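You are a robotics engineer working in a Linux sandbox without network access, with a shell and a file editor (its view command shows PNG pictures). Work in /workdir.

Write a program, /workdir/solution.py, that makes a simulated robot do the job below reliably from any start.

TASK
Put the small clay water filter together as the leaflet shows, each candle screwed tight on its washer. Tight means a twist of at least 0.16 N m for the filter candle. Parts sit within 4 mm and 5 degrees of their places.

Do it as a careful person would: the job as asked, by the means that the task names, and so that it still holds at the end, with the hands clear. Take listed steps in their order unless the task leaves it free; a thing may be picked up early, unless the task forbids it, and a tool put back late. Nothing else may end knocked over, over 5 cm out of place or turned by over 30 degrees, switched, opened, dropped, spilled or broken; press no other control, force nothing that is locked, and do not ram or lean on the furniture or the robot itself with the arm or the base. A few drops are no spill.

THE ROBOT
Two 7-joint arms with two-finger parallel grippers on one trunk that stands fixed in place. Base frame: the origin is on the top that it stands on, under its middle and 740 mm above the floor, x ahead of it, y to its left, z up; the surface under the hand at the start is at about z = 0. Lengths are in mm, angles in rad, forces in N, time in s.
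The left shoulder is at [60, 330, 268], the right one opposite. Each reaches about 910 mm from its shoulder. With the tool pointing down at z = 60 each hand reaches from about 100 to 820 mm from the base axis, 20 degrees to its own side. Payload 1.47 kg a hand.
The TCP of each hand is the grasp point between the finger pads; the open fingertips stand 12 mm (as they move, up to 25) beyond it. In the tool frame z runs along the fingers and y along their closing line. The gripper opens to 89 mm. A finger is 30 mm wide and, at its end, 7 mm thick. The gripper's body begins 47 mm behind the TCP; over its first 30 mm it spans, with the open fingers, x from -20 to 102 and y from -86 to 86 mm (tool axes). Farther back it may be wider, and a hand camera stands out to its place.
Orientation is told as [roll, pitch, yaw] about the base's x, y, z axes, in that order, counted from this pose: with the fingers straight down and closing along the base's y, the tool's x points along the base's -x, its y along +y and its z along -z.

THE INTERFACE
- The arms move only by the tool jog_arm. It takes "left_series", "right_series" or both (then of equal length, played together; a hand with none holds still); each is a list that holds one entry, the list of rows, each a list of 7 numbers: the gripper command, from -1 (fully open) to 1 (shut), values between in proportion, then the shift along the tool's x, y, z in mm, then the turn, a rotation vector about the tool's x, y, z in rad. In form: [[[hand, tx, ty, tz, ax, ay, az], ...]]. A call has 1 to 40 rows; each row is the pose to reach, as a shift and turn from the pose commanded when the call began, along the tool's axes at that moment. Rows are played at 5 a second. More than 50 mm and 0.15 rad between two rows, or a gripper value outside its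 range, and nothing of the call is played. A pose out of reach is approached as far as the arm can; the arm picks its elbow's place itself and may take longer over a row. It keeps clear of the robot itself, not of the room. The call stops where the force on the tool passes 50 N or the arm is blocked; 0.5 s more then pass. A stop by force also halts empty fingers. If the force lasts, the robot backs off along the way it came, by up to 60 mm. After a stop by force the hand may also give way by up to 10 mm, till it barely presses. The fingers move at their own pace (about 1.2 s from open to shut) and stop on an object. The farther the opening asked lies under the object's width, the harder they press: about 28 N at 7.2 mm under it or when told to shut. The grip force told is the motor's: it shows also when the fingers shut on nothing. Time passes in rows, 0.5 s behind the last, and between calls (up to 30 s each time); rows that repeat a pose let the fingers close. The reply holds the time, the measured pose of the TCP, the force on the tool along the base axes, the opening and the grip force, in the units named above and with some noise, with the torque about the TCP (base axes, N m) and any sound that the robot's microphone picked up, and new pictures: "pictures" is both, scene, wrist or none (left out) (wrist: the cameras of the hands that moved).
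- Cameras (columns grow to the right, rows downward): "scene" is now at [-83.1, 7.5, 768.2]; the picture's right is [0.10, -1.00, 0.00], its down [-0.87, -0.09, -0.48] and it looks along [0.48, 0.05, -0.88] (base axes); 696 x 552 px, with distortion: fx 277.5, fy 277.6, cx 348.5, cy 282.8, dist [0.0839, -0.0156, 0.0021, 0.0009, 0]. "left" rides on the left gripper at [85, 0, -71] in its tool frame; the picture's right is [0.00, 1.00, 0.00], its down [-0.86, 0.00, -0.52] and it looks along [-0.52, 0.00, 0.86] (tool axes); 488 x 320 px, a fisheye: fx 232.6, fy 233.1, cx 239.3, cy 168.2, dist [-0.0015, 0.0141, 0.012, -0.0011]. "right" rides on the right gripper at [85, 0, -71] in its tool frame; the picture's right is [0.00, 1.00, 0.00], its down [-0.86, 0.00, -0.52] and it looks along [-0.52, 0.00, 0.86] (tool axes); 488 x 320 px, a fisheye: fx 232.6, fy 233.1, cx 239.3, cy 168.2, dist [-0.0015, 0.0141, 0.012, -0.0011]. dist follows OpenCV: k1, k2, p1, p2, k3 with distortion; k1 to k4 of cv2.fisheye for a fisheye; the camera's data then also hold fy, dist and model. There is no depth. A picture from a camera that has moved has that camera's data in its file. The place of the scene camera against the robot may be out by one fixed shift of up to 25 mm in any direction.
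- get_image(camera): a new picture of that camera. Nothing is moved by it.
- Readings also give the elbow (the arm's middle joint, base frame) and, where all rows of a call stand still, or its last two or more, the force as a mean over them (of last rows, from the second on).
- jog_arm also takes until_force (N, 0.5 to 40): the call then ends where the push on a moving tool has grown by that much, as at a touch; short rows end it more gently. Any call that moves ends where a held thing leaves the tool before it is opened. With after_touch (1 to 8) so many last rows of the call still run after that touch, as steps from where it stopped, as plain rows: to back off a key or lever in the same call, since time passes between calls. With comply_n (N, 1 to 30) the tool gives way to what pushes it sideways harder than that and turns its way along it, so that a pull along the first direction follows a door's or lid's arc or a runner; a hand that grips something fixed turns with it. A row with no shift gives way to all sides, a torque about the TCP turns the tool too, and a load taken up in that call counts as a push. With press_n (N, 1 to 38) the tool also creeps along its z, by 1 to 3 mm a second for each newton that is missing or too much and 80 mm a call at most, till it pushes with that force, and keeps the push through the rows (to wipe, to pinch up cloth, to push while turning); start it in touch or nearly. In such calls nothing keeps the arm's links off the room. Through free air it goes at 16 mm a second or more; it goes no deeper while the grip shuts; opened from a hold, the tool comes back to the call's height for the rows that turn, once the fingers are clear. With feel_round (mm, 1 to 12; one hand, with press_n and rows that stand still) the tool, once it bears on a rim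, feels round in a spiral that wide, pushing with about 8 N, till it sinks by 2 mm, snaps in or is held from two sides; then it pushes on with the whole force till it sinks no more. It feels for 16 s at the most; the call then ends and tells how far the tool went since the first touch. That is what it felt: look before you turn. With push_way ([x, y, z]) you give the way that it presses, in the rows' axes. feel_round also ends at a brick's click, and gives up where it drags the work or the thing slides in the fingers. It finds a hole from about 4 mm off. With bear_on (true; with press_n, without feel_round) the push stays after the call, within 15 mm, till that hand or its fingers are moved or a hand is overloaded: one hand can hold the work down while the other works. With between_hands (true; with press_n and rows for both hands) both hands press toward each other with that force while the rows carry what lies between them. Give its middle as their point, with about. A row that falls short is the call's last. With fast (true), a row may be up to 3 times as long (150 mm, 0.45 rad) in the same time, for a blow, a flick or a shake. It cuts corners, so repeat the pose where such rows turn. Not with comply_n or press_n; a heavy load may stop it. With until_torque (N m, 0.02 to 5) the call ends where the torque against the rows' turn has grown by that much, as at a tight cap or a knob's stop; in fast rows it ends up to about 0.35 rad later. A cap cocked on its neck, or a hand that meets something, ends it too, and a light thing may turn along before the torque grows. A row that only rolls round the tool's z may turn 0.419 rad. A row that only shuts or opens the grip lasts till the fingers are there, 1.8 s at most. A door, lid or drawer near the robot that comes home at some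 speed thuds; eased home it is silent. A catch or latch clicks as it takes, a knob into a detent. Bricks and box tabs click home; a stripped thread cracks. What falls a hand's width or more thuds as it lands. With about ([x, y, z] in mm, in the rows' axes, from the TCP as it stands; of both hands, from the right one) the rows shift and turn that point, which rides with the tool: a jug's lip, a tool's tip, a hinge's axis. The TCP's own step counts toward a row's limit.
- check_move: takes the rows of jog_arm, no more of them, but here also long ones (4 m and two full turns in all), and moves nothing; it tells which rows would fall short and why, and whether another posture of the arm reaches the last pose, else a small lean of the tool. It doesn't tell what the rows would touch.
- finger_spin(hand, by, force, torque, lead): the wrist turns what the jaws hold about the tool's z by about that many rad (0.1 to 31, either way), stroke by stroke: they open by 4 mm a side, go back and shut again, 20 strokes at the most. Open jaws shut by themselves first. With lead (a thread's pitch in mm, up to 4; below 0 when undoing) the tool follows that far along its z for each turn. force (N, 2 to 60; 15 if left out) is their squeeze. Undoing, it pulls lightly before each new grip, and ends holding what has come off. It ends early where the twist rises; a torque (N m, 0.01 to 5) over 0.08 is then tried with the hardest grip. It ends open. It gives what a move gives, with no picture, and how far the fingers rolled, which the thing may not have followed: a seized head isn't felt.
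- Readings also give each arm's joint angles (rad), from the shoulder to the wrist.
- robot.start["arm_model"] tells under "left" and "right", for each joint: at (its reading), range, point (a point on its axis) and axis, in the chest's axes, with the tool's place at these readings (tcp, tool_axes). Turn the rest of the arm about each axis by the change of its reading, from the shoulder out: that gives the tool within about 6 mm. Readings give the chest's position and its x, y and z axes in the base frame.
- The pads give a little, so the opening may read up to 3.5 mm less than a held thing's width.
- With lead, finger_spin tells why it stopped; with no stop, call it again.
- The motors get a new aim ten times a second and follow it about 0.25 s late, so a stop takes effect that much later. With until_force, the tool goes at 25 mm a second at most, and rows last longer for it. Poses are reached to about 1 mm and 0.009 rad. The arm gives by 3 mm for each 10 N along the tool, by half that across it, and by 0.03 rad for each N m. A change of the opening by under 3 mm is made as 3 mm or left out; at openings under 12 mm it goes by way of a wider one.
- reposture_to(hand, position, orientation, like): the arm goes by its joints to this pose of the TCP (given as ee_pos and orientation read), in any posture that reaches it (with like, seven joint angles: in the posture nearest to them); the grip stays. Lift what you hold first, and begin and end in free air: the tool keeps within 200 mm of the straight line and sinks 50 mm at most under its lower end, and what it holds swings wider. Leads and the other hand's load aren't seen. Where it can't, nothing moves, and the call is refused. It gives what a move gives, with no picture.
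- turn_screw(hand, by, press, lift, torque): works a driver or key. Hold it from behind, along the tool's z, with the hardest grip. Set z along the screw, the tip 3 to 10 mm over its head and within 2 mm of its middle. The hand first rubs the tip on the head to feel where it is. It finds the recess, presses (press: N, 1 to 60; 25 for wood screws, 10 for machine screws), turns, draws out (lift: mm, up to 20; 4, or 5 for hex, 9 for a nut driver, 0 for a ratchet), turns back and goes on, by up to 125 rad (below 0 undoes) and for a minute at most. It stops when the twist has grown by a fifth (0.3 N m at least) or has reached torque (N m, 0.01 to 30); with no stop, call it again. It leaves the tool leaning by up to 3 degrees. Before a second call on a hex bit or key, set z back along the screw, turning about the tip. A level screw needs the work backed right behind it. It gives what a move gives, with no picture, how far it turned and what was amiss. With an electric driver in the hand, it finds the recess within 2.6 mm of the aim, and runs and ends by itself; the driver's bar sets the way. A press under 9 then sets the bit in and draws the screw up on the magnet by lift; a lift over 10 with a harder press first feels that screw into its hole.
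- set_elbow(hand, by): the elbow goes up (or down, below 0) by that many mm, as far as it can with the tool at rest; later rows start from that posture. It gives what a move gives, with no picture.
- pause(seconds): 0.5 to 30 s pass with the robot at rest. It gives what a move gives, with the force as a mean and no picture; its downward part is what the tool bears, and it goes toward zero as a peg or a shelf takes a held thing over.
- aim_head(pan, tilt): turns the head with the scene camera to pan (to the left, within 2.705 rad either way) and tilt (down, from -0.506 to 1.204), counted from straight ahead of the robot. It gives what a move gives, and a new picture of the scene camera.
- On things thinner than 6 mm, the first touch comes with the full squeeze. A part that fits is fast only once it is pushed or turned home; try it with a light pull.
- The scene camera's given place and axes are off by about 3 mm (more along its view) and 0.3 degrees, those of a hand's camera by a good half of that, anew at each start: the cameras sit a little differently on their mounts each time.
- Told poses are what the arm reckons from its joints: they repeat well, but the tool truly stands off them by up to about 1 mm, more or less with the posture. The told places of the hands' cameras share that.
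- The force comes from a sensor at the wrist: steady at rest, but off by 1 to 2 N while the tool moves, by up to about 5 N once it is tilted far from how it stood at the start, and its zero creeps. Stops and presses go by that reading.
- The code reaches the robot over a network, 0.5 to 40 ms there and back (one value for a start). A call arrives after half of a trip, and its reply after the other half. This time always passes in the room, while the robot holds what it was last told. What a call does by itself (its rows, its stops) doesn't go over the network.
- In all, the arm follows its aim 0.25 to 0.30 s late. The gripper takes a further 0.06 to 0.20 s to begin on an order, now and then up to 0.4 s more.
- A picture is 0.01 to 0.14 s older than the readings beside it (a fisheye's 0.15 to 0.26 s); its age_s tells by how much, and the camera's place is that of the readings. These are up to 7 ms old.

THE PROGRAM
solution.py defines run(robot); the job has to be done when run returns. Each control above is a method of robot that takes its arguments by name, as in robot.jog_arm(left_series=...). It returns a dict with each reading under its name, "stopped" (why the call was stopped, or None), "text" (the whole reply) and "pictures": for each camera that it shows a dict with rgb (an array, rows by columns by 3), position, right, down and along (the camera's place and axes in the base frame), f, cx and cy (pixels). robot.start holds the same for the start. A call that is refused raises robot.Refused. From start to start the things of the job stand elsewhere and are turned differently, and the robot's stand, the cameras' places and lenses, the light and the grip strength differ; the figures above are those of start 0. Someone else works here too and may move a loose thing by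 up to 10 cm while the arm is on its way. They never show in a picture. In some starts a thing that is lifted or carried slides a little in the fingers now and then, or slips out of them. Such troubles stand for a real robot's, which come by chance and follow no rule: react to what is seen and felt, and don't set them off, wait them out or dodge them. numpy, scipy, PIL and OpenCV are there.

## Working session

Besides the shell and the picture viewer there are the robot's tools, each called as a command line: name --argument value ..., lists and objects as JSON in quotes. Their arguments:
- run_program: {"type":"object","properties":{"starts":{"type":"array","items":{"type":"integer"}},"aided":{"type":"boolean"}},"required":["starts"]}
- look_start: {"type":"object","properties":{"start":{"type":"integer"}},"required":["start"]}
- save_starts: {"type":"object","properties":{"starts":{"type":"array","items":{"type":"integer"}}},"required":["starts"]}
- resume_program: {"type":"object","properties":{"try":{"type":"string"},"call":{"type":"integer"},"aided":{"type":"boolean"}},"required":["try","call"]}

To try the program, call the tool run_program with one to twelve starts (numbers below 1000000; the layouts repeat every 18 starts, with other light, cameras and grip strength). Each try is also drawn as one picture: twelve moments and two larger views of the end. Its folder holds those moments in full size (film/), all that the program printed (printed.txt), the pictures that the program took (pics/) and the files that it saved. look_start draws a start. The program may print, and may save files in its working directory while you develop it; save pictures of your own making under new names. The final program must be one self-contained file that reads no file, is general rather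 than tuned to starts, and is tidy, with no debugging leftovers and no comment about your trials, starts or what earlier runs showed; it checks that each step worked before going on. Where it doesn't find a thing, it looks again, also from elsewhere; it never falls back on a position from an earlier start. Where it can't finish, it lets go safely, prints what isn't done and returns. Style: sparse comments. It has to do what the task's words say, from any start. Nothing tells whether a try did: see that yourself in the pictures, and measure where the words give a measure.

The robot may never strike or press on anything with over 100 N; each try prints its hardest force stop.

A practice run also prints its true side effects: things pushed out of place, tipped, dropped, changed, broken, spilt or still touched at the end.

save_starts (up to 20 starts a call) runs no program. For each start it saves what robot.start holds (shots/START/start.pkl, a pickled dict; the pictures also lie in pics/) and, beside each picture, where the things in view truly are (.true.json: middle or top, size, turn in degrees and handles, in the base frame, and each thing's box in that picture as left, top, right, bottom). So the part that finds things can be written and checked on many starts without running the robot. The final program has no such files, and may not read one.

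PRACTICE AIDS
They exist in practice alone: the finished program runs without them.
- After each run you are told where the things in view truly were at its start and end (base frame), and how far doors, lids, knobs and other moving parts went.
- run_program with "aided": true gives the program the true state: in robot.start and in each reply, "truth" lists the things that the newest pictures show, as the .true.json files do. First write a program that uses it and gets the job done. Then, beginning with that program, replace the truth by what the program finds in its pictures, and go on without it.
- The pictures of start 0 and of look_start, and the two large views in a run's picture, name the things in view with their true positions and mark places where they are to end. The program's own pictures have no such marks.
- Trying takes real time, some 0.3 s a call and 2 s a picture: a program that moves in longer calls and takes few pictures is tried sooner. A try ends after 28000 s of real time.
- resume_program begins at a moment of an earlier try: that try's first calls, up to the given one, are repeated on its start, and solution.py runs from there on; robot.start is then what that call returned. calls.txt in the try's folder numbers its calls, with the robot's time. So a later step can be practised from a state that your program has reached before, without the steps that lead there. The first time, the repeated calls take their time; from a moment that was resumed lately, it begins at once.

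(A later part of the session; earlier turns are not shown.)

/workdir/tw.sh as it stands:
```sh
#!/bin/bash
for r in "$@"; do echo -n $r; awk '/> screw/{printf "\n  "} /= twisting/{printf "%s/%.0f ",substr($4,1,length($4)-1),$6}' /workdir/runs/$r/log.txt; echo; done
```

```bash
cd /workdir && cat src/d_cell.py
```

```text
# ---------------------------------------------------------------- finding, taking and putting down

COUNTS = {"lower pot": 1, "upper pot": 1, "lid": 1, "plate": 1, "ring": 1, "washer": 3, "candle": 3}
RACK_TOP = 19.0

# Where the TCP goes on the thing; then openings: going in, asked for, expected, least while it is held, letting go.
Grip = collections.namedtuple("Grip", "radius height lean opening squeeze width least release")
GRIPS = {
    "plate": Grip(82.0, 39.5, 0.0, 28, 0, 4.5, 1, 24),
    "washer": Grip(0.0, 22.0, 0.0, 48, 31, 33.5, 30, 46),
    "candle": Grip(0.0, 80.0, 0.0, 57, 0, 44, 40.5, 56),
    "ring": Grip(73.8, 20.5, 0.0, 32, 4, 11.5, 3, 22),
    "upper pot": Grip(78.6, 110.0, 0.16, 40, 0, 9.5, 6, 26),
    "lid": Grip(0.0, 52.0, 0.0, 56, 0, 31.5, 28, 50),
}
CANDLE_BITE = 17.0


def axial_grasps(thing, board):
    """Grasps along a thing's axis, round its middle or across its wall: TCP positions, tool axes and costs."""
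    grip, frame = GRIPS[thing.kind], swing(UP, thing.axis) if thing.tilt > 3 else np.eye(3)
    sways = (0, 0.18, -0.18, 0.35, -0.35) if thing.kind == "washer" else (0,)
    around, flip, sway = np.transpose(list(itertools.product(fan(24), (-1, 1) if grip.radius else (1,), sways)))
    out, lift = heading(around + bearing(board.axes[0])), grip.height - thing.height / 2
    square = frame @ turn(np.cross(out, UP) * grip.lean) @ turn((bearing(out) + flip * np.pi / 2)[:, None] * UP) @ FINGERS_DOWN
    R = square @ turn(sway[:, None] * [0, 1, 0])
    p = thing.middle + (out * grip.radius + UP * lift) @ frame.T + lift * (square - R)[:, :, 2] + 20 * sway[:, None] * R[:, :, 0]
    p[:, 2] = np.maximum(p[:, 2], board.level(thing.middle) + fingertip(grip.width) - 2.3)
    # The washers' slat and the ring's sticks run along the board.
    beside_rack = {"washer": np.cos(around), "ring": np.sin(2 * around)}.get(thing.kind, 0 * around)
    return p, R, 12 * np.abs(beside_rack) + 3 * np.abs(sway)


def candle_grasps(candle):
    """Grasps across a candle; the cheap ones are near its blue end and leave the white end to the other hand."""
    tilt, yaw, flip, height = np.transpose(list(itertools.product(np.radians(np.arange(0.1, 50, 6.2)), fan(24), (1, -1), (30, 45, 62))))
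    z = heading(yaw + bearing(candle.axis)) * np.sin(tilt)[:, None] - UP * np.cos(tilt)[:, None]
    y = unit(np.cross(z, candle.axis)) * flip[:, None]
    x, slant = np.cross(y, z), degrees_between(z, -candle.axis)
    height = np.clip(height, np.interp(slant, [0, 35, 70], [69, 55, 25]), np.interp(slant, [110, 145, 180], [66, 35, 22]))
    # The fingertips go this far past the candle's axis without touching what it lies on.
    past = np.minimum(CANDLE_BITE, (21.5 - 32 * np.abs(y[:, 2]) - 14 * np.abs(x[:, 2])) / -z[:, 2])
    p = candle.p + height[:, None] * candle.axis + (past - fingertip(44))[:, None] * z
    cost = np.degrees(tilt) / 15 + 12 * np.abs(y[:, 2]) + 0.5 * (x @ candle.axis < 0) + (CANDLE_BITE - past) / 3
    cost += np.where(passable(height, slant), np.maximum(0, 85 - slant) / 10, 7)
    keep = past > 6
    return p[keep], np.stack([x, y, z], -1)[keep], cost[keep]


def leaning_grasps(washer):
    """Grasps across the level diameter of a washer that leans."""
    flip, lean, aside = np.transpose(list(itertools.product((0, np.pi), (0, 0.25, -0.25, 0.5, -0.5), (0, 5, -5, 10, -10))))
    R = down((bearing(washer.axis) + flip)[:, None]) @ turn(lean[:, None] * [0, 1, 0])
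    p = washer.middle + aside[:, None] * R[:, :, 0] - (fingertip(GRIPS["washer"].width) - 5) * R[:, :, 2]
    return p, R, 4 * np.abs(lean) + np.abs(aside) / 4


def passable(height, slant):
    """Whether a candle gripped at that height, that many degrees off its axis, leaves room for the other hand."""
    return (height < 37) & (slant > 68)


def resting(kind, spot, lean=0.0):
    """The ways that such a thing can rest with its middle over the spot; with a lean, on its edge before it falls flat."""
    upright = Thing(kind, spot)
    if kind != "candle" and lean > 0:
        return [Thing(kind, spot + UP * upright.radius * np.sin(lean), turn(way * lean)) for way in heading(fan(8))]
    if kind != "candle":
        return [upright]
    lying = [Thing(kind, spot + UP * upright.radius - way * upright.height / 2, swing(UP, way)) for way in heading(fan(12))]
    return [upright, Thing(kind, spot + UP * upright.height, FINGERS_DOWN)] + lying


def pinch(thing, pose):
    """The middle of where the pads bear on a held thing."""
    grip = GRIPS[thing.kind]
    return pose[0] + pose[1][:, 2] * (fingertip(grip.width) + grip.height - thing.height) / 2


def in_jaws(expected, pose):
    """A prior for a held thing: it may sag and pivot between the pads, but hardly moves otherwise."""
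    spot, closing = pinch(expected, pose), pose[1][:, 1]
    local, axis = expected.R.T @ (spot - expected.p), expected.axis.copy()
    ways = np.array([unit(np.cross(closing, UP)), closing, UP])
    play, tilt = ([0.6, 1, 2], 0.09) if expected.kind == "washer" else ([1.2, 1, 4], 0.03)

    def prior(thing):
        return np.r_[ways @ (thing.p + thing.R @ local - spot) / play, (thing.axis - axis) / tilt]
    return prior


class Cell:
    """The robot, what it knows of the things before it, and how it takes and puts down any of them."""

    def __init__(self, robot):
        self.robot, self.reply = robot, robot.start
        self.board = self.leaflet = self.tap = self.screwer = None
        self.things, self.mounted, self.studs_seen, self.snags, self.vacant = [], [], [], [], []
        self.disturbed = set()
        self.arms = [Arm(self, hand) for hand in HANDS]

    def the(self, kind):
        return next(t for t in self.things if t.kind == kind)

    def loose(self, kind):
        return [t for t in self.things if t.kind == kind and t not in self.mounted]

    def standing(self):
        """Everything that isn't in a hand."""
        found = [t for t in self.things if all(t is not arm.held for arm in self.arms)]
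        if self.tap is not None:
            pot = self.the("lower pot")
            found.append(Balls([pot.p + self.tap * r + UP * h for r, h in ((100, 45), (122, 45), (122, 66), (140, 70))], 20))
        return found + [self.leaflet] * bool(self.leaflet)

    def strays(self):
        """The loose things that have been touched or moved since they were last seen from two sides."""
        return [t for t in self.standing() if t in self.disturbed and t not in self.mounted]

    def obstacles(self):
        studs = [Balls([top - UP * d for top in t.studs for d in (4, 11)], 6) for t in self.mounted if t.kind == "plate"]
        return self.standing() + studs + [self.board] * bool(self.board)

    def occluders(self, thing):
        return [o for o in self.standing() if o is not thing] + [a.carried for a in self.arms if a.held not in (None, thing)]

    def neighbours(self, thing, within):
        """The large loose things near this one, the nearest first."""
        gaps = {o: o.gap(thing.skin()).min() - o.height / 3 for kind in ("upper pot", "lid", "plate") for o in self.loose(kind)}
        return sorted((o for o in gaps if o is not thing and gaps[o] < within), key=gaps.get)

    def below(self, point):
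        """Where a thing that falls from the point lands."""
        if self.mounted and norm(flat(point - self.the("plate").p)) < self.the("plate").radius:
            return flat(point) + UP * self.the("plate").at(PLATE_FLOOR)[2]
        return flat(point) + UP * self.board.level(point)

    def nearer(self, thing):
        return min(self.arms, key=lambda arm: arm.distance(thing))

    def use(self, arm):
        arm.other.park()
        return arm

    # ---- looking

    def sites(self, kind, centre, radius, astray=True):
        """Grids of the points, within the radius of the centre, that such a thing may rest on."""
        cells = grid(centre, radius, {"ring": 3, "washer": 3, "candle": 5}.get(kind, 7))
        cells = cells[self.board.inset(cells) > -260]
        levels = {RACK_TOP - 2 if kind in ("washer", "ring") else BOARD_TOP}
        if astray or kind == "candle":
            levels |= {0.0, BOARD_TOP}
        sites = [cells + UP * level for level in levels]
        if astray and self.mounted:
            plate = self.the("plate")
            sites.append(cells[norm(flat(cells - plate.p), axis=1) < plate.radius + 15] + UP * plate.at(PLATE_FLOOR)[2])
        return sites

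    def sweep(self, stations, distance=430):
        """Pictures of these places on and round the board, each by the nearer arm."""
        views = []
        for arm in self.arms[::-1]:
            for spot in stations:
                if norm(arm.chain.shoulder - spot) < 60 + min(norm(a.chain.shoulder - spot) for a in self.arms):
                    with contextlib.suppress(Blocked):
                        views.append(self.use(arm).view(spot + 60 * heading(fan(4)), distance))
        return views

    def find_missing(self, views, kinds):
        for kind in kinds:
            missing = COUNTS[kind] - sum(t.kind == kind for t in self.things)
            if missing:
                known = self.standing() + [arm.chain.pedestal for arm in self.arms]
                sites = self.sites(kind, self.board.centre, 800, astray=bool(self.vacant))
                found = detect(kind, missing, views, sites, known, self.vacant)
                self.things += found
                self.disturbed.update(found if self.vacant else ())

    def lacks(self, kinds):
        return [kind for kind in kinds if sum(t.kind == kind for t in self.things) < COUNTS[kind]]

    def hunt(self, kinds):
        """Looks all over the board and round it till nothing of these kinds is missing."""
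        for across, distance in ((0, 430), (-170, 340), (170, 340), (-280, 400), (280, 400)):
            if self.lacks(kinds):
                stations = [self.board.point(along, across) for along in range(-440, 600, 200)]
                self.find_missing(self.sweep(stations, distance), kinds)
        if self.lacks(kinds):
            raise Failed(f"can't find the {self.lacks(kinds)[0]}")

    def survey(self):
        for arm in self.arms:
            arm.park()
        views = [View(self.robot.get_image(camera="scene")["pictures"]["scene"])]
        for pan in (0.5, -0.5, None):
            self.board = find_board(views)
            if self.board or pan is None:
                break
            views.append(View(self.robot.aim_head(pan=pan, tilt=1.0)["pictures"]["scene"]))
        if not self.board:
            raise Failed("can't find the board")
        self.leaflet = find_leaflet(views, self.board)
        views = self.sweep([self.board.point(along, 0) for along in (-330, -110, 110, 330, 520)])
        self.board = find_board(views) or self.board
        self.leaflet = find_leaflet(views, self.board) or self.leaflet
        large = ["lower pot", "upper pot", "lid", "plate"]
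        self.find_missing(views, large)
        self.hunt(large)
        self.locate_tap(views)
        for arm in self.arms[::-1]:
            thing = max(self.the("plate"), self.the("lid"), key=lambda t: t.p[1] * arm.chain.shoulder[1])
            self.observe(self.use(arm), thing)
            self.calibrate(arm, thing, self.board.level(thing.p))
        for thing in self.things:
            self.measure(thing, [v for v in views if norm(v.camera()[0] - thing.middle) < 560], loosely=True)
        self.find_missing(views, COUNTS)
        for thing in self.things:
            self.settle(thing)

    def locate_tap(self, views):
        pot, extra = self.the("lower pot"), []
        self.tap = find_tap(pot, views)
        while self.tap is None:
            if len(extra) == 3:
                raise Failed("can't find the tap")
            extra.append(self.use(self.nearer(pot)).view(pot.middle + 150 * heading(fan(8)), 380, 25, extra))
            self.tap = find_tap(pot, extra[-1:])

    def settle(self, thing):
        """Takes a thing that seems to rest nearly flat on what is under it, or on its rack, to do so exactly."""
        levels = np.array([self.below(thing.middle)[2]] + [RACK_TOP] * (thing.kind in ("washer", "ring")))
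        lying = abs(thing.axis[2]) < 0.7
        axis = unit(flat(thing.axis)) if lying else UP * np.sign(thing.axis[2])
        errors = thing.middle[2] - levels - (thing.radius if lying else thing.height / 2)
        error = errors[np.abs(errors).argmin()]
        if abs(error) < 4 and degrees_between(axis, thing.axis) < (2.5 if lying else 12 if thing.kind == "washer" else 5):
            thing.p, thing.R = thing.middle - UP * error - axis * thing.height / 2, swing(thing.axis, axis) @ thing.R

    def calibrate(self, arm, thing, level):
        """Finds how the hand's camera truly sits, from pictures all round a thing that lies flat at that level."""
        facing, before = bearing(thing.p - arm.chain.shoulder) + np.pi, arm.mount
        views = [arm.view(thing.skin(), distance, slant, (), self.occluders(thing), facing + way + np.array([-0.25, 0, 0.25]))
                 for way, distance, slant in ((2.3, 200, 25), (0.8, 300, 15), (-0.8, 200, 25), (-2.3, 300, 15))]
        trial = Thing(thing.kind, flat(thing.p) + UP * level, turn(UP * bearing(thing.R[:, 0])))
        prior = near(trial, 30, 0.5, 0.3)
        if self.match(trial, thing, views, prior, calibrate=True) < 0.75:
            arm.mount = before
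            raise Failed(f"can't check the {arm.hand} camera on the {thing.kind}")
        self.shift(thing, trial)

    def match(self, trial, thing, views, prior, calibrate=False):
        """Fits a copy of the thing to the views."""
        occluders = self.occluders(thing)
        if thing.kind != "plate":
            return fit(trial, views, prior, occluders, (16, 9, 5, 3, 2), calibrate=calibrate)
        free = [i for i, stud in enumerate(thing.studs) if all(t.gap(stud) > 0 for t in self.mounted if t.kind == "candle")]
        quality, self.studs_seen = fit_plate(trial, views, prior, occluders, free, calibrate)
        return quality

    def measure(self, thing, views, loosely=False, least=0.6):
        """Updates the thing from the views; tells whether they show it about where it was."""
        trial = thing.copy()
        prior = roughly_at(thing, 6, 3) if loosely else near(thing, 30, 0.7, 0.4)
        if not views or self.match(trial, thing, views, prior) < least or likeness(trial, views, self.occluders(thing)) < 0.4:
            return False
        if thing in self.mounted:
            trial = Thing(thing.kind, flat(trial.middle) + UP * thing.p[2], turn(UP * bearing(trial.R[:, 0])))
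        self.shift(thing, trial)
        if loosely and len(views) > 1:
            self.disturbed.discard(thing)
        return True

    def confirm(self, thing, views):
        return self.measure(thing, views) or self.measure(thing, views, loosely=True)

    def shift(self, thing, to):
        """Takes note of a thing's new pose; what is mounted on the plate goes with it."""
        for rider in self.mounted if thing.kind == "plate" else ():
            if rider.radius < 30:
                moved = rider.seen_from((thing.p, thing.R)).carried_to((to.p, to.R))
                rider.p, rider.R = moved.p, moved.R
        thing.p, thing.R = to.p.copy(), to.R.copy()

    def picture(self, arm, thing, slant=0.0, unlike=()):
        return arm.view(thing.skin(), 165 + 1.1 * thing.radius, slant, unlike, self.occluders(thing))

    def close_up(self, arm, thing):
        """Views that show the thing about where it was, or None; it takes two to tell the height of a stray."""
        if thing not in self.strays():
            views = [self.picture(arm, thing)]
            return views if self.confirm(thing, views) else None
        views = [self.picture(arm, thing, 20)]
        views.append(self.picture(arm, thing, 20, views))
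        if not self.measure(thing, views, loosely=True, least=0.75):
            sites = self.sites(thing.kind, thing.middle, 40 + thing.radius)
            slopes = np.radians([0, 22, 45, 68, 90] if thing.kind == "washer" else [0, 10, 20, 30])
            for found in detect(thing.kind, 1, views, sites, self.occluders(thing), (), slopes):
                self.shift(thing, found)
            if not self.measure(thing, views, loosely=True):
                return None
        self.settle(thing)
        return views

    def observe(self, arm, thing):
        """Looks at the thing, and for it if it isn't where it was; returns the views that show it."""
        views = self.close_up(arm, thing)
        if views:
            return views
        self.disturbed.add(thing)
        wide = [arm.view(thing.middle + 90 * heading(fan(6)), 340)]
        wide.append(arm.view(thing.middle + 90 * heading(fan(6)), 340, 20, wide))
        for found in detect(thing.kind, 1, wide, self.sites(thing.kind, thing.middle, 220), self.occluders(thing)):
            self.shift(thing, found)
            views = self.close_up(arm, thing)
        if not views:
            raise Lost(thing)
        return views

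    def check_round(self, thing, view):
        """Takes note if the view shows that something near the thing has been moved."""
        for other in self.neighbours(thing, 140):
            occluders, trial = self.occluders(other), other.copy()
            if visible(view, other.skin(), occluders).mean() < 0.4:
                continue
            if fit(trial, [view], near(other, 30, 0.7, 0.4), occluders) > 0.6:
                found = [trial]
            else:
                found = detect(other.kind, 1, [view], [grid(other.middle, 130, 7) + UP * self.board.level(other.p)], occluders)
            if found and norm(found[0].middle - other.middle) > 6:
                self.shift(other, Thing(other.kind, found[0].p, swing(other.axis, found[0].axis) @ other.R))

    def check_load(self, arm, needed=True):
        """Measures how the thing lies in the hand; returns the view."""
        view, thing = arm.look(), arm.held
        self.check_grip(arm)
        pivot, R = pinch(thing, arm.pose), arm.pose[1]
        taken = arm.taken.carried_to(arm.pose).seen_from((pivot, R))
        slides = [(0, 0, 0), (0, 8, 0), (0, 0, 0.25), (0, 0, -0.25), (8, 0, 0), (-8, 0, 0), (0, 15, 0), (0, 0, 0.55), (0, 0, -0.55)]
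        across = thing.kind == "candle" and abs(taken.axis[2]) < 0.9
        slides += [(0, 13, side * pitch) for pitch in (0.55, 0.9, 1.3) for side in (1, -1) if across]
        best, good = (0.0, None), 0.6 if across or thing.radius > 30 else 0.48
        for x, z, pitch in slides:
            trial = taken.carried_to((pivot + R @ [x, 0, z], R @ turn([0, pitch, 0])))
            quality = fit(trial, [view], in_jaws(trial, arm.pose), self.occluders(thing), (14, 8, 5, 3, 2))
            if quality > best[0] + 0.15:
                best = quality, trial
            if best[0] > good:
                break
        if best[0] > 0.75 * good:
            arm.load = best[1].seen_from(arm.pose)
        elif needed:
            raise Askew(f"can't make out the {thing.kind} in the hand")
        return view

    def check_grip(self, arm):
        if not arm.held or arm.grips(GRIPS[arm.held.kind].least):
            return
        thing, last = arm.held, arm.carried
        self.shift(thing, max(resting(thing.kind, self.below(last.middle)), key=lambda rest: rest.axis @ last.axis))
        arm.hold(None)
        raise Failed(f"the {thing.kind} slipped out of the hand")

    def check_hang(self, arm):
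        """Checks the grip on the way; a ring that droops rolls between the pads, which changes their opening."""
        self.check_grip(arm)
        if not arm.held or arm.held.kind != "ring" or -1.5 < arm.width - arm.shut_to < 0.5:
            return
        pivot = pinch(arm.held, (np.zeros(3), np.eye(3)))
        level = arm.taken.seen_from((pivot, np.eye(3)))
        droop = np.interp(arm.width, [5, 9.8, 12.4], [1.57, 1.05, 0.5]) - np.radians(degrees_between(level.axis, -UP))
        arm.load = arm.taken = level.carried_to((pivot, turn([droop * np.sign(level.p[1]), 0, 0])))
        arm.shut_to = arm.width
        raise Askew("the ring droops in the fingers")

    # ---- handling

    def plan_grasp(self, arm, thing):
        """The best free grasp, with the posture to approach it from and the opening."""
        if thing.tilt > 25 and thing.kind in ("candle", "washer"):
            p, R, cost = candle_grasps(thing) if thing.kind == "candle" else leaning_grasps(thing)
        elif thing.tilt < 40:
            p, R, cost = axial_grasps(thing, self.board)
        else:
            raise Failed(f"the {thing.kind} has fallen over")
        grip = GRIPS[thing.kind]
        for opening in (grip.opening, (grip.opening + grip.width) / 2):
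            with contextlib.suppress(Blocked):
                i, q = arm.approach(p, R, cost, -75 * R[:, :, 2], opening)
                return p[i], R[i], q, opening
        raise Blocked(f"the {arm.hand} hand can't get at the {thing.kind}")

    def pick(self, arm, thing):
        arm.set_opening(self.plan_grasp(arm, thing)[3])
        views = self.observe(arm, thing)
        for _ in range(3):
            self.check_round(thing, views[-1])
            p, R, q, opening = self.plan_grasp(arm, thing)
            arm.set_opening(opening)
            arm.travel(q)
            planned = thing.copy()
            views.append(arm.look())
            self.check_round(thing, views[-1])
            if not self.confirm(thing, views):
                views = self.observe(arm, thing)
            elif norm(thing.middle - planned.middle) < 5 and degrees_between(thing.axis, planned.axis) < 5:
                break
        else:
            raise Failed(f"the {thing.kind} won't stay put")
        self.settle(thing)
        correction = swing(planned.axis, thing.axis)
        p, R = thing.middle + correction @ (p - planned.middle), correction @ R
        arm.line(p - 45 * R[:, 2], R, settle=0)
        self.grasp(arm, thing, p, R)
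        arm.hold(thing)
        arm.ease_out()
        arm.rise()
        self.check_hang(arm)

    def grasp(self, arm, thing, p, R):
        """Goes the last way to the thing and shuts on it."""
        grip, opening = GRIPS[thing.kind], arm.opening
        self.disturbed.add(thing)
        arrived = arm.line(p, R, step=5, until_force=4)
        if arrived and norm(p - arm.pose[0]) > 1.5:
            arrived = arm.shift(p - arm.pose[0], step=2, until_force=4)
        if not arrived:
            short = norm(arm.pose[0] - p)
            if short >= 5:
                arm.shift(-R[:, 2] * 50)
                raise Failed(f"the hand met something on its way to the {thing.kind}")
        arm.set_opening(grip.squeeze)
        if not arm.grips(grip.width - 3.5) or arm.width > grip.width + 3.5:
            arm.set_opening(opening)
            arm.shift(-50 * R[:, 2])
            raise Failed(f"the grasp missed the {thing.kind}")

    def hand_over(self, giver):
        """Passes a candle to the other hand, which takes it by its white end; returns that arm."""
        taker, candle, wide = self.use(giver).other, giver.held, 66
        axis = unit(UP + unit(taker.chain.shoulder - giver.chain.shoulder))
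        spots = [Thing("candle", (x, y, 270), swing(UP, axis)) for x in (360, 440) for y in (-40, 40)]
        p, R, _ = self.holding(giver, spots, fan(24))
        giver.go(p, R, degrees_between(R[:, :, 2], -UP) / 10)
        self.check_load(giver, needed=False)
        taker.set_opening(wide)
        p, R, cost = axial_grasps(giver.carried, self.board)
        i, q = taker.approach(p, R, cost + 2 * (1 - np.abs(R[:, :, 1] @ giver.pose[1][:, 1])), -60 * R[:, :, 2], wide)
        taker.travel(q)
        self.grasp(taker, candle, p[i], R[i])
        taker.hold(candle, giver.carried)
        giver.hold(None)
        giver.set_opening(wide)
        giver.shift(-60 * giver.aim[1][:, 2], step=15)
        self.check_grip(taker)
        return self.use(taker)

    @staticmethod
    def holding(arm, seats, spins):
        """The tool poses that put the load in each of the seats, turned about its axis by each of the spins."""
        index = np.repeat(np.arange(len(seats)), len(spins))
        R = np.vstack([seat.R @ turn(spins[:, None] * UP) @ arm.load.R.T for seat in seats])
        return np.array([seat.p for seat in seats])[index] - R @ arm.load.p, R, index

    def hover(self, arm, seats, rise, spins=fan(24), cost=0.0, q_cost=None):
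        """Carries the load to that high over the best of the seats, ready to go down; returns that seat."""
        p, R, index = self.holding(arm, seats, spins)
        lean = degrees_between(R[:, :, 2], -UP)
        keep = np.flatnonzero(lean < lean.min() + 25)
        cost = np.broadcast_to(cost, len(seats))[index] + lean / 15
        lift = UP * (3 + arm.protrusion(R[keep])[:, None])
        i, q = arm.approach(p[keep] + lift, R[keep], cost[keep], UP * rise - lift, GRIPS[arm.load.kind].release, q_cost)
        arm.travel(q)
        return seats[index[keep[i]]]

    def bring(self, arm, seats, rise, needed=True, **options):
        """Hovers over the best of the seats with the load checked; returns that seat and the view."""
        for _ in range(2):
            seat, before = self.hover(arm, seats, rise, **options), arm.load.axis.copy()
            view = self.check_load(arm, needed)
            if degrees_between(before, arm.load.axis) < 12:
                return seat, view
        raise Askew(f"the {seat.kind} swings in the fingers")

    def align(self, arm, seat, height, tolerance=0.6):
        """Holds the load that high over the seat, with their axes alike."""
        R = swing(arm.carried.axis, seat.axis) @ arm.pose[1]
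        if not arm.line(seat.p + UP * height - R @ arm.load.p, R, step=5, until_force=5):
            arm.shift(UP * 10)
            raise Failed(f"the {seat.kind} met something on its way down")
        arm.trim(arm.load.p, seat.p, tolerance)

    def lower(self, arm, seat, enough, forces=(3, 3), beyond=3.0):
        """Lowers the load till it bears; tells whether it is then less than enough over the seat."""
        for force in forces:
            arm.shift(UP * (seat.p[2] - beyond - arm.carried.p[2]), step=1 if force < 3 else 2, until_force=force)
            self.check_grip(arm)
            if arm.carried.p[2] - seat.p[2] < enough:
                return True
        return False

    def let_go(self, arm, back=45):
        thing = arm.held
        self.shift(thing, arm.carried)
        arm.hold(None)
        arm.set_opening(GRIPS[thing.kind].release)
        arm.shift(-back * arm.aim[1][:, 2], step=15)
        if arm.room(arm.q)[0] < 15:
            arm.rise(0)

    def set_aside(self, arm, away_from=None):
        """Puts the load down on a free part of the board."""
        thing = arm.held
        reach = max(thing.radius, thing.height / 2)
        spots = grid(self.board.centre, 460, 15) + UP * BOARD_TOP
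        gap, far = self.elbow_room(spots) - reach, [norm(flat(spots - a.chain.shoulder), axis=1) for a in self.arms]
        cost = np.maximum(0, 50 - gap) / 10 + np.maximum(0, np.abs(np.subtract(far, 430)) - 120).sum(0) / 40
        cost += np.maximum(0, 70 - self.board.inset(spots)) / 20
        if away_from:
            cost += np.maximum(0, 150 + reach - away_from.gap(spots)) / 8
        best = peaks(spots, np.where((gap > 8) & (self.board.inset(spots) > reach), 100 - cost, 0), 40, 12)
        if not best:
            raise Blocked(f"no room to put the {thing.kind} down")
        lean = np.radians(degrees_between(arm.load.axis, -UP) - 35)
        seats, costs = zip(*[(seat, cost[i]) for i in best for seat in resting(thing.kind, spots[i], lean)])
        try:
            seat = self.bring(arm, seats, 60, needed=False, cost=costs)[0]
        except (Blocked, Askew):
            arm.load = arm.taken.copy()
            seat = self.hover(arm, seats, 60, cost=costs)
        self.align(arm, seat, 55, 3)
        # If it bears too early at a second place as well, it hangs lower in the fingers than it seems to.
        if not self.lower(arm, seat, 9 + arm.protrusion(arm.aim[1]), beyond=25) and not arm.snagged:
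            self.snags.append(flat(seat.middle) + UP * BOARD_TOP)
            arm.snagged = True
            arm.shift(UP * 20)
            raise Askew(f"the {thing.kind} came down on something")
        self.let_go(arm, 60)
        self.shift(thing, seat if lean <= 0 or thing.kind == "candle" else Thing(thing.kind, flat(seat.p) + UP * BOARD_TOP))

    def elbow_room(self, spots):
        """How far places on the board are from other things, and from the room that a hand needs at a washer."""
        gaps = [o.gap(spots + UP * h) for o in self.standing() for h in (10, 50, 90)]
        gaps += [norm(flat(spots - t.p), axis=-1) - (50 if t.kind == "washer" else t.radius)
                 for t in self.standing() if isinstance(t, Thing)]
        return np.min(gaps + [norm(spots - snag, axis=-1) for snag in self.snags], 0)
```

```bash
cd /workdir && cat src/c_motion.py; ./tw.sh $(ls runs | grep ^053)
```

```text
# ---------------------------------------------------------------- motion

SAFE_HEIGHT = 185.0


class Arm:
    """One arm: where it is, what it holds, and collision-checked ways of moving it."""

    def __init__(self, cell, hand):
        self.cell, self.robot, self.hand = cell, cell.robot, hand
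        self.chain = Chain(cell.robot.start, hand)
        self.aim = self.goal = self.pose
        self.opening, self.shunned = FULL_OPEN, []
        self.held = self.load = self.taken = None
        self.burden, self.snagged, self.shut_to = 0.0, False, 0.0
        self.mount = np.zeros(6)
        (eye, axes), (p, R) = camera_pose(cell.robot.start["pictures"][hand]), self.pose
        self.eye, self.eye_axes, self.sight = R.T @ (eye - p), R.T @ axes, R.T @ axes[:, 2]

    def reading(self, name):
        return np.array(self.cell.reply[f"{self.hand}_{name}"], float)

    @property
    def pose(self):
        return self.reading("ee_pos"), Rotation.from_euler("xyz", self.reading("orientation")).as_matrix() @ FINGERS_DOWN

    @property
    def q(self):
        return self.reading("joint angles")

    @property
    def width(self):
        return float(self.reading("gripper_width"))

    @property
    def carried(self):
        return self.load.carried_to(self.pose)

    def hold(self, thing, where=None):
        """Takes note of what is in the hand, and where it was as the fingers shut."""
        self.held, self.load = thing, thing and (where or thing).seen_from(self.pose)
        self.taken, self.snagged, self.shut_to = thing and self.load.copy(), False, self.width

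    def grips(self, least):
        return self.width > least and self.reading("grasp_force") > 1.2

    def distance(self, thing):
        return norm(flat(thing.middle - self.chain.shoulder))

    def spheres(self):
        centres, radii = hand_spheres(self.width)
        skin = self.load.skin() if self.load else np.zeros((0, 3))
        return np.vstack([centres, skin]), np.r_[radii, np.zeros(len(skin))]

    def protrusion(self, R):
        """How far the fingertips stand below the load with the tool turned like that."""
        centres, radii = finger_spheres(self.width)
        return np.maximum(0, (R[..., 2, :] @ self.load.skin().T).min(-1) - (R[..., 2, :] @ centres.T - radii).min(-1))

    @property
    def other(self):
        return next(arm for arm in self.cell.arms if arm is not self)

    def obstacles(self):
        other = self.other
        links, radii = other.chain.link_spheres(other.q)
        rival = [Balls(links[0], radii + 25), Balls(*placed(hand_spheres(other.width), *other.pose)), other.chain.pedestal]
        return self.cell.obstacles() + rival + [HEAD_POST] + ([other.carried] if other.held else [])

    def room(self, q):
        """The least gap between the whole arm and its surroundings, for each posture."""
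        obstacles = self.obstacles()
        hand = placed(self.spheres(), *self.chain.forward(q)[:2])
        return np.minimum(clearance(hand, obstacles + [self.chain.pedestal]),
                          clearance(self.chain.link_spheres(q), obstacles))

    def follow(self, q, poses):
        """The postures that straight moves through the poses lead to, or None if they are out of reach."""
        start = tuple(x[0] for x in self.chain.forward(q)[:2])
        postures = [q]
        for a, b in zip([start] + poses, poses):
            for p, R in between(a, b, 25, 0.15):
                q, reached = self.chain.solve(p, R, q, steps=8)
                if not (reached & self.chain.allowed(q, 0.05)).all():
                    return None
                postures.append(q[0])
        return np.array(postures)

    def play(self, poses, opening=None, **options):
        """Plays the poses as rows; tells whether they ran to their end."""
        if opening is not None:
            self.opening = opening
        grip = float(np.clip(1 - 2 * self.opening / FULL_OPEN, -1, 1))
        for first in range(0, len(poses), 40):
            p0, R0 = self.aim
            part = poses[first:first + 40]
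            rows = [[grip, *(R0.T @ (p - p0)).tolist(), *rotvec(R0.T @ R).tolist()] for p, R in part]
            try:
                self.cell.reply = self.robot.jog_arm(**{f"{self.hand}_series": [rows]}, **options)
            except self.robot.Refused as refusal:
                raise Failed(f"the {self.hand} arm can't move so: {refusal}") from None
            if self.cell.reply["stopped"] or norm(self.pose[0] - part[-1][0]) > 6:
                self.aim = self.pose
                return False
            self.aim = part[-1]
        return True

    def line(self, p, R=None, step=30.0, settle=1, **options):
        goal = np.array(p, float), self.aim[1] if R is None else R
        return self.play(between(self.aim, goal, step, min(0.14, step / 150)) + [goal] * settle, **options)

    def shift(self, delta, **options):
        return self.line(self.aim[0] + delta, **options)

    def set_opening(self, opening):
        if opening != self.opening:
            self.play([self.aim], opening)

    def trim(self, point, goal, tolerance=0.6):
        """Corrects by what a point of the tool falls short of its goal; a small detour frees the joints."""
        for _ in range(3):
            p, R = self.pose
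            error = flat(goal - p - R @ point)
            if norm(error) < tolerance:
                break
            p, R = self.aim
            self.play([(p + error + [2, 0, 0], R), (p + error + [0, 2, 0], R)] + [(p + error, R)] * 2)

    def roll_room(self, sense, q=None):
        """How far the wrist can still roll, clockwise as seen from behind the tool for a positive sense."""
        q = self.q if q is None else q
        return 2.7 - sense * np.sign(self.chain.axis[6] @ self.chain.tool[:, 2]) * q[..., 6]

    def twist(self, angle, pivot, pitch, step, **options):
        """Turns the tool clockwise round the vertical through the pivot, sinking as a thread of that pitch does."""
        p, R = self.aim
        pivot = pivot + p - self.pose[0] if pitch else p
        poses = [(pivot + turn(-UP * a) @ (p - pivot) - UP * a * pitch / (2 * np.pi), turn(-UP * a) @ R)
                 for a in np.linspace(0, angle, 1 + int(np.ceil(abs(angle) / step)))[1:]]
        return self.play(poses, **options)

    def weight(self):
        self.cell.reply = self.robot.pause(seconds=1.0)
        return -self.reading("contact_force")[2]

    def twisting(self, readings=2):
        """The torque that resists a clockwise turn."""
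        total = 0.0
        for _ in range(readings):
            self.cell.reply = self.robot.pause(seconds=0.5)
            total += self.reading("moment")[2]
        return total / readings

    def ease_out(self):
        """Draws the load aside where something overhangs it."""
        (p, R), things = self.aim, self.cell.standing()
        asides = np.vstack([np.zeros(3)] + [reach * heading(fan(12)) for reach in (10, 20, 35)]) + UP * 3
        ways = [asides / 2 + UP * 1.5] + [asides + UP * height for height in (0, 15, 30, 50, 75)]
        gaps = np.min([clearance(placed(self.spheres(), p + way, R), things) for way in ways], 0)
        best = (np.minimum(gaps, 3) - norm(asides, axis=1) / 12).argmax()
        if best and self.follow(self.q, [(p + asides[best], R)]) is not None:
            self.play([(p + UP * 3, R)] + between((p + UP * 3, R), (p + asides[best], R), 5), until_force=5)

    def rise(self, least=30):
        """Straight up till the hand and its load are clear; where the reach ends too soon, on from the shoulder."""
        poses, q, best = [self.aim], self.q, (-np.inf, 0)
        for step in range(1, 22):
            p, R = poses[-1]
            path = self.follow(q, [(p + UP * 10, R)])
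            if path is not None:
                q = path[-1]
                poses.append((p + UP * 10, R))
            elif self.room(q)[0] < 3:
                q = q - [0, 0.02, 0, 0, 0, 0, 0]
                poses.append(tuple(x[0] for x in self.chain.forward(q)[:2]))
            else:
                break
            best = max(best, (min(self.room(q)[0], 20) + min(0, 10 * step - least) * 10 - step / 10, step))
            if 10 * step >= least and best[0] > 15:
                break
        if not self.play(poses[2:best[1]:2] + [poses[best[1]]] * 2):
            self.cell.check_grip(self)
            raise Failed(f"the {self.hand} hand was stopped going up")

    def route(self, goal, margin):
        """Postures on a free way to the goal, by way of raised ones where needed; None if there is no way."""
        start = self.q
        stops = [start + (goal - start) * k for k in (0, 0.5, 1)]
        nodes = [start, goal]
        for q in stops:
            nodes += [q + [0, -lean, 0, 0, 0, lean * level, 0] for lean in (0.25, 0.55) for level in (0, 1)]
            nodes += [np.array([q[0], -0.3, 0, 1.75, 0, 1.55, q[6]]), np.array([q[0], -0.45, 0, 1.75, *q[4:]])]
            p, R = self.chain.forward(q)[:2]
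            lifted, reached = self.chain.solve(p + np.outer([70, 150, 240, 320], UP), R, [q] * 4, fixed_swivel=True)
            nodes += list(lifted[reached])
        nodes = np.array(nodes)
        room = self.room(nodes)
        fit_to_use = (room > margin) & self.chain.allowed(nodes)
        p, R = self.chain.forward(nodes)[:2]
        height, steepness = p[:, 2], -R[:, 2, 2]
        if self.load and self.load.radius > 30:
            fit_to_use &= steepness > min(0.97, *steepness[:2])
        usable = {0, 1, *np.flatnonzero(fit_to_use).tolist()}
        toll = 0.3 + np.maximum(0, height - height[:2].max()) / 150 * bool(self.load)
        queue, done = [(0.0, 0.0, [0])], set()
        while queue:
            _, cost, way = heapq.heappop(queue)
            last = way[-1]
            if last in done:
                continue
            if len(way) > 1:
                before = way[-2]
                k = np.linspace(0, 1, 6 + int(np.abs(nodes[last] - nodes[before])[:4].max() * 30))
                need = np.minimum(margin, np.minimum(room[before] + 60 * k, room[last] + 60 * (1 - k)) - 2)
                if (self.room(nodes[before] + k[:, None] * (nodes[last] - nodes[before])) < need).any():
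                    continue
            if last == 1:
                return list(nodes[way[1:]])
            done.add(last)
            for i in usable - done:
                total = cost + norm(nodes[i] - nodes[last]) + toll[i]
                heapq.heappush(queue, (total + norm(nodes[i] - goal), total, way + [i]))
        return None

    def travel(self, goal):
        self.goal = tuple(x[0] for x in self.chain.forward(goal)[:2])
        stops = self.route(goal, 20) or self.route(goal, 12) or self.route(goal, 6)
        if not stops:
            raise Blocked(f"the {self.hand} arm finds no free way")
        for stop in stops:
            start = self.q
            pieces = int(np.ceil((np.abs(stop - start) / [1.1, 1.1, 1.1, 1.1, 1.6, 1.4, 4]).max() + 1e-6))
            for k in range(1, pieces + 1):
                self.reposture(start + (stop - start) * k / pieces)

    def reposture(self, q, halvings=2):
        """Goes straight to the posture; a way that the robot refuses is tried in halves."""
        p, R = (x[0] for x in self.chain.forward(q)[:2])
        try:
            self.cell.reply = self.robot.reposture_to(
                hand=self.hand, position=p.tolist(), like=q.tolist(),
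                orientation=Rotation.from_matrix(R @ FINGERS_DOWN).as_euler("xyz").tolist())
        except self.robot.Refused as refusal:
            if not halvings:
                raise Failed(f"the {self.hand} arm can't go there: {refusal}") from None
            self.reposture((self.q + q) / 2, halvings - 1)
            return self.reposture(q, halvings - 1)
        self.aim = p, R
        if self.cell.reply["stopped"] or norm(self.pose[0] - p) > 6:
            self.aim = self.pose
            self.cell.check_grip(self)
            raise Failed(f"the {self.hand} arm was stopped on its way")
        self.cell.check_hang(self)

    def choices(self, p, R, cost, margin, q_cost=None):
        """Free postures for the poses, as (index of the pose, joint angles, cost), the cheap and near ones first."""
        for spot, axes in self.shunned:
            cost = cost + 5 * ((norm(p - spot, axis=1) < 40) & (np.sum(R * axes, (1, 2)) > 2.85))
        for swivels in ((0.0,), (-0.5, 0.5), (-1.0, 1.0)) if len(p) else ():
            index, q = self.chain.postures(p, R, swivels)
            if len(q):
                room = self.room(q)
                total = cost[index] + 0.3 * norm(q - self.q, axis=1) + np.maximum(0, 30 - room) ** 2 / 120
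                total += q_cost(q) if q_cost else 0
                yield from [(index[i], q[i], total[i]) for i in np.argsort(total) if room[i] > margin][:25]

    def go(self, p, R, cost, margin=15.0):
        """Goes to the best of the poses."""
        for _, q, _ in self.choices(p, R, cost, margin):
            return self.travel(q)
        raise Blocked(f"the {self.hand} arm has no free posture there")

    def approach(self, p, R, cost, back, opening, q_cost=None):
        """The best of the poses that can be reached straight from back of it: its index and the posture back of it."""
        obstacles, hand = self.obstacles(), hand_spheres(opening)
        back = np.broadcast_to(back, p.shape)
        nearby = [o for o in obstacles if o.gap(p).min() < 300]
        gap = np.min([clearance(placed(hand, p + back * k + UP * 4, R), nearby) for k in (0, 0.2, 0.45, 0.7)], 0)
        in_reach = norm(p + back - 247 * R[:, :, 2] - self.chain.shoulder, axis=1) < 715
        cost = np.where(in_reach & (gap > 1.5), cost + np.maximum(0, 10 - gap) / 4, np.inf)
        keep = np.argsort(cost)[:min(400, np.isfinite(cost).sum())]
        best = np.inf, None
        for i, q, total in self.choices((p + back)[keep], R[keep], cost[keep], 4, q_cost):
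            i = keep[i]
            path = self.follow(q, [(p[i], R[i]), (p[i] + UP * 40, R[i])]) if total < best[0] else None
            room = -1 if path is None else clearance(self.chain.link_spheres(path), obstacles).min()
            total += max(0, 18 - room) ** 2 / 40
            if room > 0 and total < best[0]:
                best = total, (i, q)
            if room > 17:
                break
        if not best[1]:
            raise Blocked(f"the {self.hand} hand has no free way in")
        return best[1]

    def park(self):
        side = np.sign(self.chain.shoulder[1])
        ways = side * np.array([0.4, 0.2, 0.0])
        p = flat(self.chain.shoulder) + 240 * heading(ways) + UP * 440
        if norm(self.pose[0] - p, axis=1).min() > 30:
            self.go(p, np.array([down(way + np.pi) for way in ways]), np.arange(3.0))

    def look(self):
        self.cell.reply = self.robot.pause(seconds=0.5)
        return View(self.robot.get_image(camera=self.hand)["pictures"][self.hand], self)

    def view(self, points, distance, slant=0.0, unlike=(), occluders=(), yaws=fan(12)):
        """A picture of the points from about that far, that many degrees from above, and from another side than unlike."""
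        target = points.mean(0)
        tilts = (0,) if self.load and self.load.radius > 30 else (0, 0.27, 0.54) if slant < 30 else (-0.3, 0, 0.27)
        sides = (0, -0.55, 0.55) if self.load and self.load.radius > 30 else (0,)
        yaw, tilt, pitch, side, far = np.transpose(list(itertools.product(
            yaws, tilts, (-0.1, 0.08, 0.26, 0.42), sides, (0.85, 1, 1.3, 1.7))))
        R = turn(yaw[:, None] * UP) @ FINGERS_DOWN @ turn(tilt[:, None] * [0, 1, 0])
        ways = np.einsum("nij,njk,k->ni", R, turn(np.column_stack([side, pitch, 0 * side])), self.sight)
        eyes = target - ways * distance * far[:, None]
        p = eyes - R @ self.eye
        cost = np.abs(degrees_between(ways, -UP) - slant) / 15 + 3 * np.abs(pitch - 0.15) + np.abs(side) + 4 * np.abs(np.log(far))
        for view in unlike:
            cost += np.maximum(0, 25 + 0.7 * slant - degrees_between(ways, target - view.camera()[0])) / 6
        cost += np.maximum(0, SAFE_HEIGHT - p[:, 2]) / 5
        keep = np.argsort(cost)[:400]
        p, R, eyes, points = p[keep], R[keep], eyes[keep], points[::len(points) // 16 | 1]
        local = (points - p[:, None]) @ R
        seen = in_sight(self.eye, local, [Balls(*finger_spheres(self.width))] + [self.load] * bool(self.load))
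        seen &= in_sight(eyes[:, None], points + 0 * local, [o for o in occluders if o.gap(target) < 200])
        ray = unit(local - self.eye)
        seen &= (np.abs(ray @ np.cross([0, 1, 0], self.sight)) < 0.6) & (ray @ self.sight > 0.6)
        self.go(p, R, cost[keep] + 10 * (1 - seen.mean(1)), 20)
        return self.look()
053_start122
  0.01/-1 -0.03/1 0.09/5 0.12/7 0.18/7 0.26/8 
  0.00/-2 -0.05/2 0.08/5 0.13/6 0.14/6 0.20/8 0.27/8 
  0.03/2 -0.01/2 0.11/4 0.15/5 0.18/7 0.25/6 0.29/6 
053_start313
  0.01/1 0.02/1 0.09/5 0.13/6 0.21/7 0.27/8 
  -0.00/1 0.01/2 0.09/5 0.19/6 0.23/6 0.29/8 
  0.00/1 -0.05/1 0.11/5 0.10/6 0.16/7 0.23/8 0.23/7 0.28/7 
053_start314
  0.01/-1 -0.02/1 0.08/5 0.15/6 0.19/7 0.26/8 
  0.01/-1 -0.01/1 0.11/5 0.10/6 0.17/6 0.21/8 0.28/8 
  -0.03/-1 -0.07/2 0.10/4 0.12/6 0.14/7 0.21/7 
053_start320
  -0.00/-0 -0.03/1 0.08/5 0.11/6 0.16/6 0.20/8 0.22/8 0.29/8 
  -0.01/-1 -0.08/2 0.09/5 0.10/7 0.14/7 0.19/6 0.26/6 
  0.01/-2 -0.03/2 0.11/5 0.15/6 0.16/8 0.20/7 0.17/6 0.26/6 
053_start323
  0.00/-1 0.01/1 0.08/5 0.14/7 0.15/7 0.25/7 
  -0.01/0 -0.06/2 0.09/6 0.08/6 0.15/8 0.21/7 0.26/7 
  -0.00/0 -0.05/1 0.05/4 0.11/6 0.12/7 0.13/7 0.16/6 0.16/7 0.28/7 
053_start327
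  0.01/-1 -0.03/1 0.09/5 0.13/7 0.19/7 0.22/9 0.27/8 
  0.01/-2 -0.03/1 0.11/4 0.10/6 0.22/7 0.22/7 0.23/8 0.27/8 
  0.00/2 -0.03/1 0.10/5 0.12/6 0.12/6 0.18/7 0.24/7 0.25/8 
053_start328
  -0.00/2 0.00/1 0.08/5 0.15/7 0.18/8 0.24/8 
  0.01/-2 -0.04/1 0.11/5 0.16/6 0.22/7 0.25/8 0.28/8 
  0.02/-1 -0.05/1 0.11/5 0.13/6 0.21/8 0.20/8 0.26/8 0.33/6 
053_start330
  0.03/1 -0.03/1 0.11/5 0.15/6 0.17/6 0.25/8 0.33/8 
  0.01/0 -0.05/2 0.10/5 0.14/7 0.13/7 0.19/7 0.20/7 0.20/7 0.27/8 
  0.02/0 -0.06/2 0.10/5 0.13/6 0.15/6 0.19/8 0.22/8 0.26/7 0.31/7 
053_start331
  -0.00/2 0.00/2 0.11/6 0.14/6 0.15/7 0.23/7 0.36/7 
  0.01/1 0.00/1 0.12/5 0.15/6 0.23/6 0.31/8 
  -0.01/0 -0.06/1 0.10/5 0.15/6 0.18/6 0.26/8 
053_start333
  0.00/1 -0.02/1 0.07/4 0.09/6 0.18/7 0.22/8 0.23/6 0.29/8 
  0.01/1 -0.04/2 0.07/5 0.10/6 0.12/6 0.13/8 0.16/8 0.25/7 0.31/7 
  0.01/-1 -0.07/1 0.09/5 0.11/6 0.11/6 0.14/8 0.17/8 0.25/8 0.27/8 
053_start338
  0.01/-1 -0.00/1 0.11/5 0.13/7 0.20/7 0.27/8 
  0.00/-0 -0.04/1 0.09/4 0.12/6 0.14/8 0.16/8 0.23/7 0.29/7 
  -0.02/1 -0.07/2 0.06/5 0.10/6 0.12/6 0.14/8 0.19/7 0.19/7 0.17/7 
053_start341
  -0.01/2 -0.01/1 0.08/5 0.08/6 0.19/7 0.25/7 
  -0.00/0 -0.00/1 0.09/5 0.12/6 0.20/6 0.23/7 0.29/7 
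  -0.02/-1 -0.05/1 0.10/4 0.13/6 0.14/7 0.18/7 0.17/7 0.17/7 
```

```bash
cd /workdir && cat tw.sh; cat tmp/end.py | head -50; python tmp/end.py $(ls runs | grep ^053); grep '####\| ! ' runs/053_start341/log.txt
```

```text
#!/bin/bash
for r in "$@"; do echo -n $r; awk '/> screw/{printf "\n  "} /= twisting/{printf "%s/%.0f ",substr($4,1,length($4)-1),$6}' /workdir/runs/$r/log.txt; echo; done
import pickle,glob,sys,numpy as np
for r in sys.argv[1:]:
    last={}; tr=[]
    for f in sorted(glob.glob(f'/workdir/runs/{r}/v*.pkl')):
        T=pickle.load(open(f,'rb'))['truth']
        for x in T:
            if 'centre' not in x: continue
            c=np.array(x['centre'],float)
            if x['name']=='lower clay pot':
                a=np.radians(x['yaw']-90); c-=31*np.array([np.cos(a),np.sin(a),0])
            if c[2]>150 or x['name']=='lower clay pot':
                if x['name'] in('candle plate','lower clay pot','upper clay pot','clay lid','sealing ring'):
                    v=(*c.round(1).tolist(),x['yaw'],x['tilt']); 
                    if len(sys.argv)==2 and last.get(x['name'])!=v and x['name'] in('candle plate','lower clay pot'): print(f[-7:-4],x['name'][:9],v,end='; ')
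                    last[x['name']]=v
    print('\n'+r,*[f"{k.split()[0]} {v}" for k,v in last.items()])

053_start122 lower (455.0, 169.0, 85.0, 90.0, 0) candle (455.0, 169.0, 164.0, 89.0, 0) sealing (454.0, 167.0, 164.0, 150.0, 0) upper (456.0, 168.0, 225.0, 8.0, 0) clay (455.0, 170.0, 299.0, 90.0, 0)

053_start313 lower (371.1, 81.9, 85.0, 45.0, 0) candle (373.0, 83.0, 164.0, -75.0, 0) sealing (371.0, 82.0, 164.0, 15.0, 0) upper (372.0, 83.0, 225.0, -108.0, 0) clay (372.0, 82.0, 299.0, -45.0, 0)

053_start314 lower (455.0, 170.5, 85.0, 89.0, 0) candle (455.0, 170.0, 164.0, 91.0, 0) sealing (454.0, 168.0, 164.0, 150.0, 0) upper (455.0, 170.0, 225.0, 15.0, 0) clay (456.0, 170.0, 299.0, 105.0, 0)

053_start320 lower (455.0, 170.5, 85.0, 89.0, 0) candle (455.0, 169.0, 164.0, 91.0, 0) sealing (455.0, 167.0, 164.0, 151.0, 0) upper (457.0, 169.0, 225.0, -35.0, 0) clay (456.0, 168.0, 299.0, -30.0, 0)

053_start323 lower (455.0, 170.5, 85.0, 89.0, 0) candle (455.0, 170.0, 164.0, 90.0, 0) sealing (454.0, 169.0, 164.0, 150.0, 0) upper (456.0, 169.0, 225.0, -30.0, 0) clay (455.0, 170.0, 299.0, 90.0, 0)

053_start327 lower (371.1, 80.9, 85.0, 45.0, 0) candle (371.0, 82.0, 164.0, -75.0, 0) sealing (372.0, 81.0, 164.0, 135.0, 0) upper (371.0, 81.0, 225.0, 61.0, 0) clay (371.0, 80.0, 299.0, -45.0, 0)

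053_start328 lower (371.1, 80.9, 85.0, 45.0, 0) candle (371.0, 81.0, 164.0, -75.0, 0) sealing (372.0, 83.0, 164.0, -105.0, 0) upper (372.0, 81.0, 225.0, -167.0, 0) clay (373.0, 80.0, 299.0, 75.0, 0)

053_start330 lower (372.5, 82.3, 85.0, 44.0, 0) candle (373.0, 82.0, 164.0, -74.0, 0) sealing (371.0, 81.0, 164.0, 16.0, 0) upper (373.0, 82.0, 225.0, 138.0, 0) clay (373.0, 81.0, 299.0, 105.0, 0)

053_start331 lower (371.5, 82.3, 85.0, 44.0, 0) candle (372.0, 81.0, 164.0, -75.0, 0) sealing (373.0, 83.0, 164.0, -105.0, 0) upper (372.0, 81.0, 225.0, 28.0, 0) clay (372.0, 80.0, 299.0, 75.0, 0)

053_start333 lower (371.5, 81.3, 85.0, 44.0, 0) candle (371.0, 81.0, 164.0, 45.0, 0) sealing (371.0, 82.0, 164.0, 76.0, 0) upper (371.0, 81.0, 225.0, 31.0, 0) clay (371.0, 80.0, 299.0, 75.0, 0)

053_start338 lower (455.0, 170.5, 85.0, 89.0, 0) candle (456.0, 170.0, 164.0, 92.0, 0) sealing (454.0, 169.0, 164.0, -164.0, 0) upper (457.0, 170.0, 225.0, -65.0, 0) clay (457.0, 170.0, 299.0, 60.0, 0)

053_start341 lower (455.0, 170.5, 85.0, 89.0, 0) candle (455.0, 170.0, 164.0, 91.0, 0) sealing (454.0, 169.0, 164.0, -30.0, 0) upper (454.0, 168.0, 225.0, 135.0, 0) clay (454.0, 169.0, 299.0, 90.0, 0)
   0 #### step 0 call 0 cpu 1
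  55 #### step 1 call 55 cpu 18
  76 #### step 2 call 76 cpu 21
 106 #### step 3 call 106 cpu 25
 133 #### step 4 call 133 cpu 27
 160 #### step 5 call 160 cpu 30
 187 #### step 6 call 187 cpu 33
 267 #### step 7 call 267 cpu 39
 382 #### step 8 call 382 cpu 52
 472 #### step 9 call 472 cpu 58
 495 #### step 10 call 495 cpu 68
 528 #### step 11 call 528 cpu 72
 559 #### step 12 call 559 cpu 76
 590 #### end cpu 82
```

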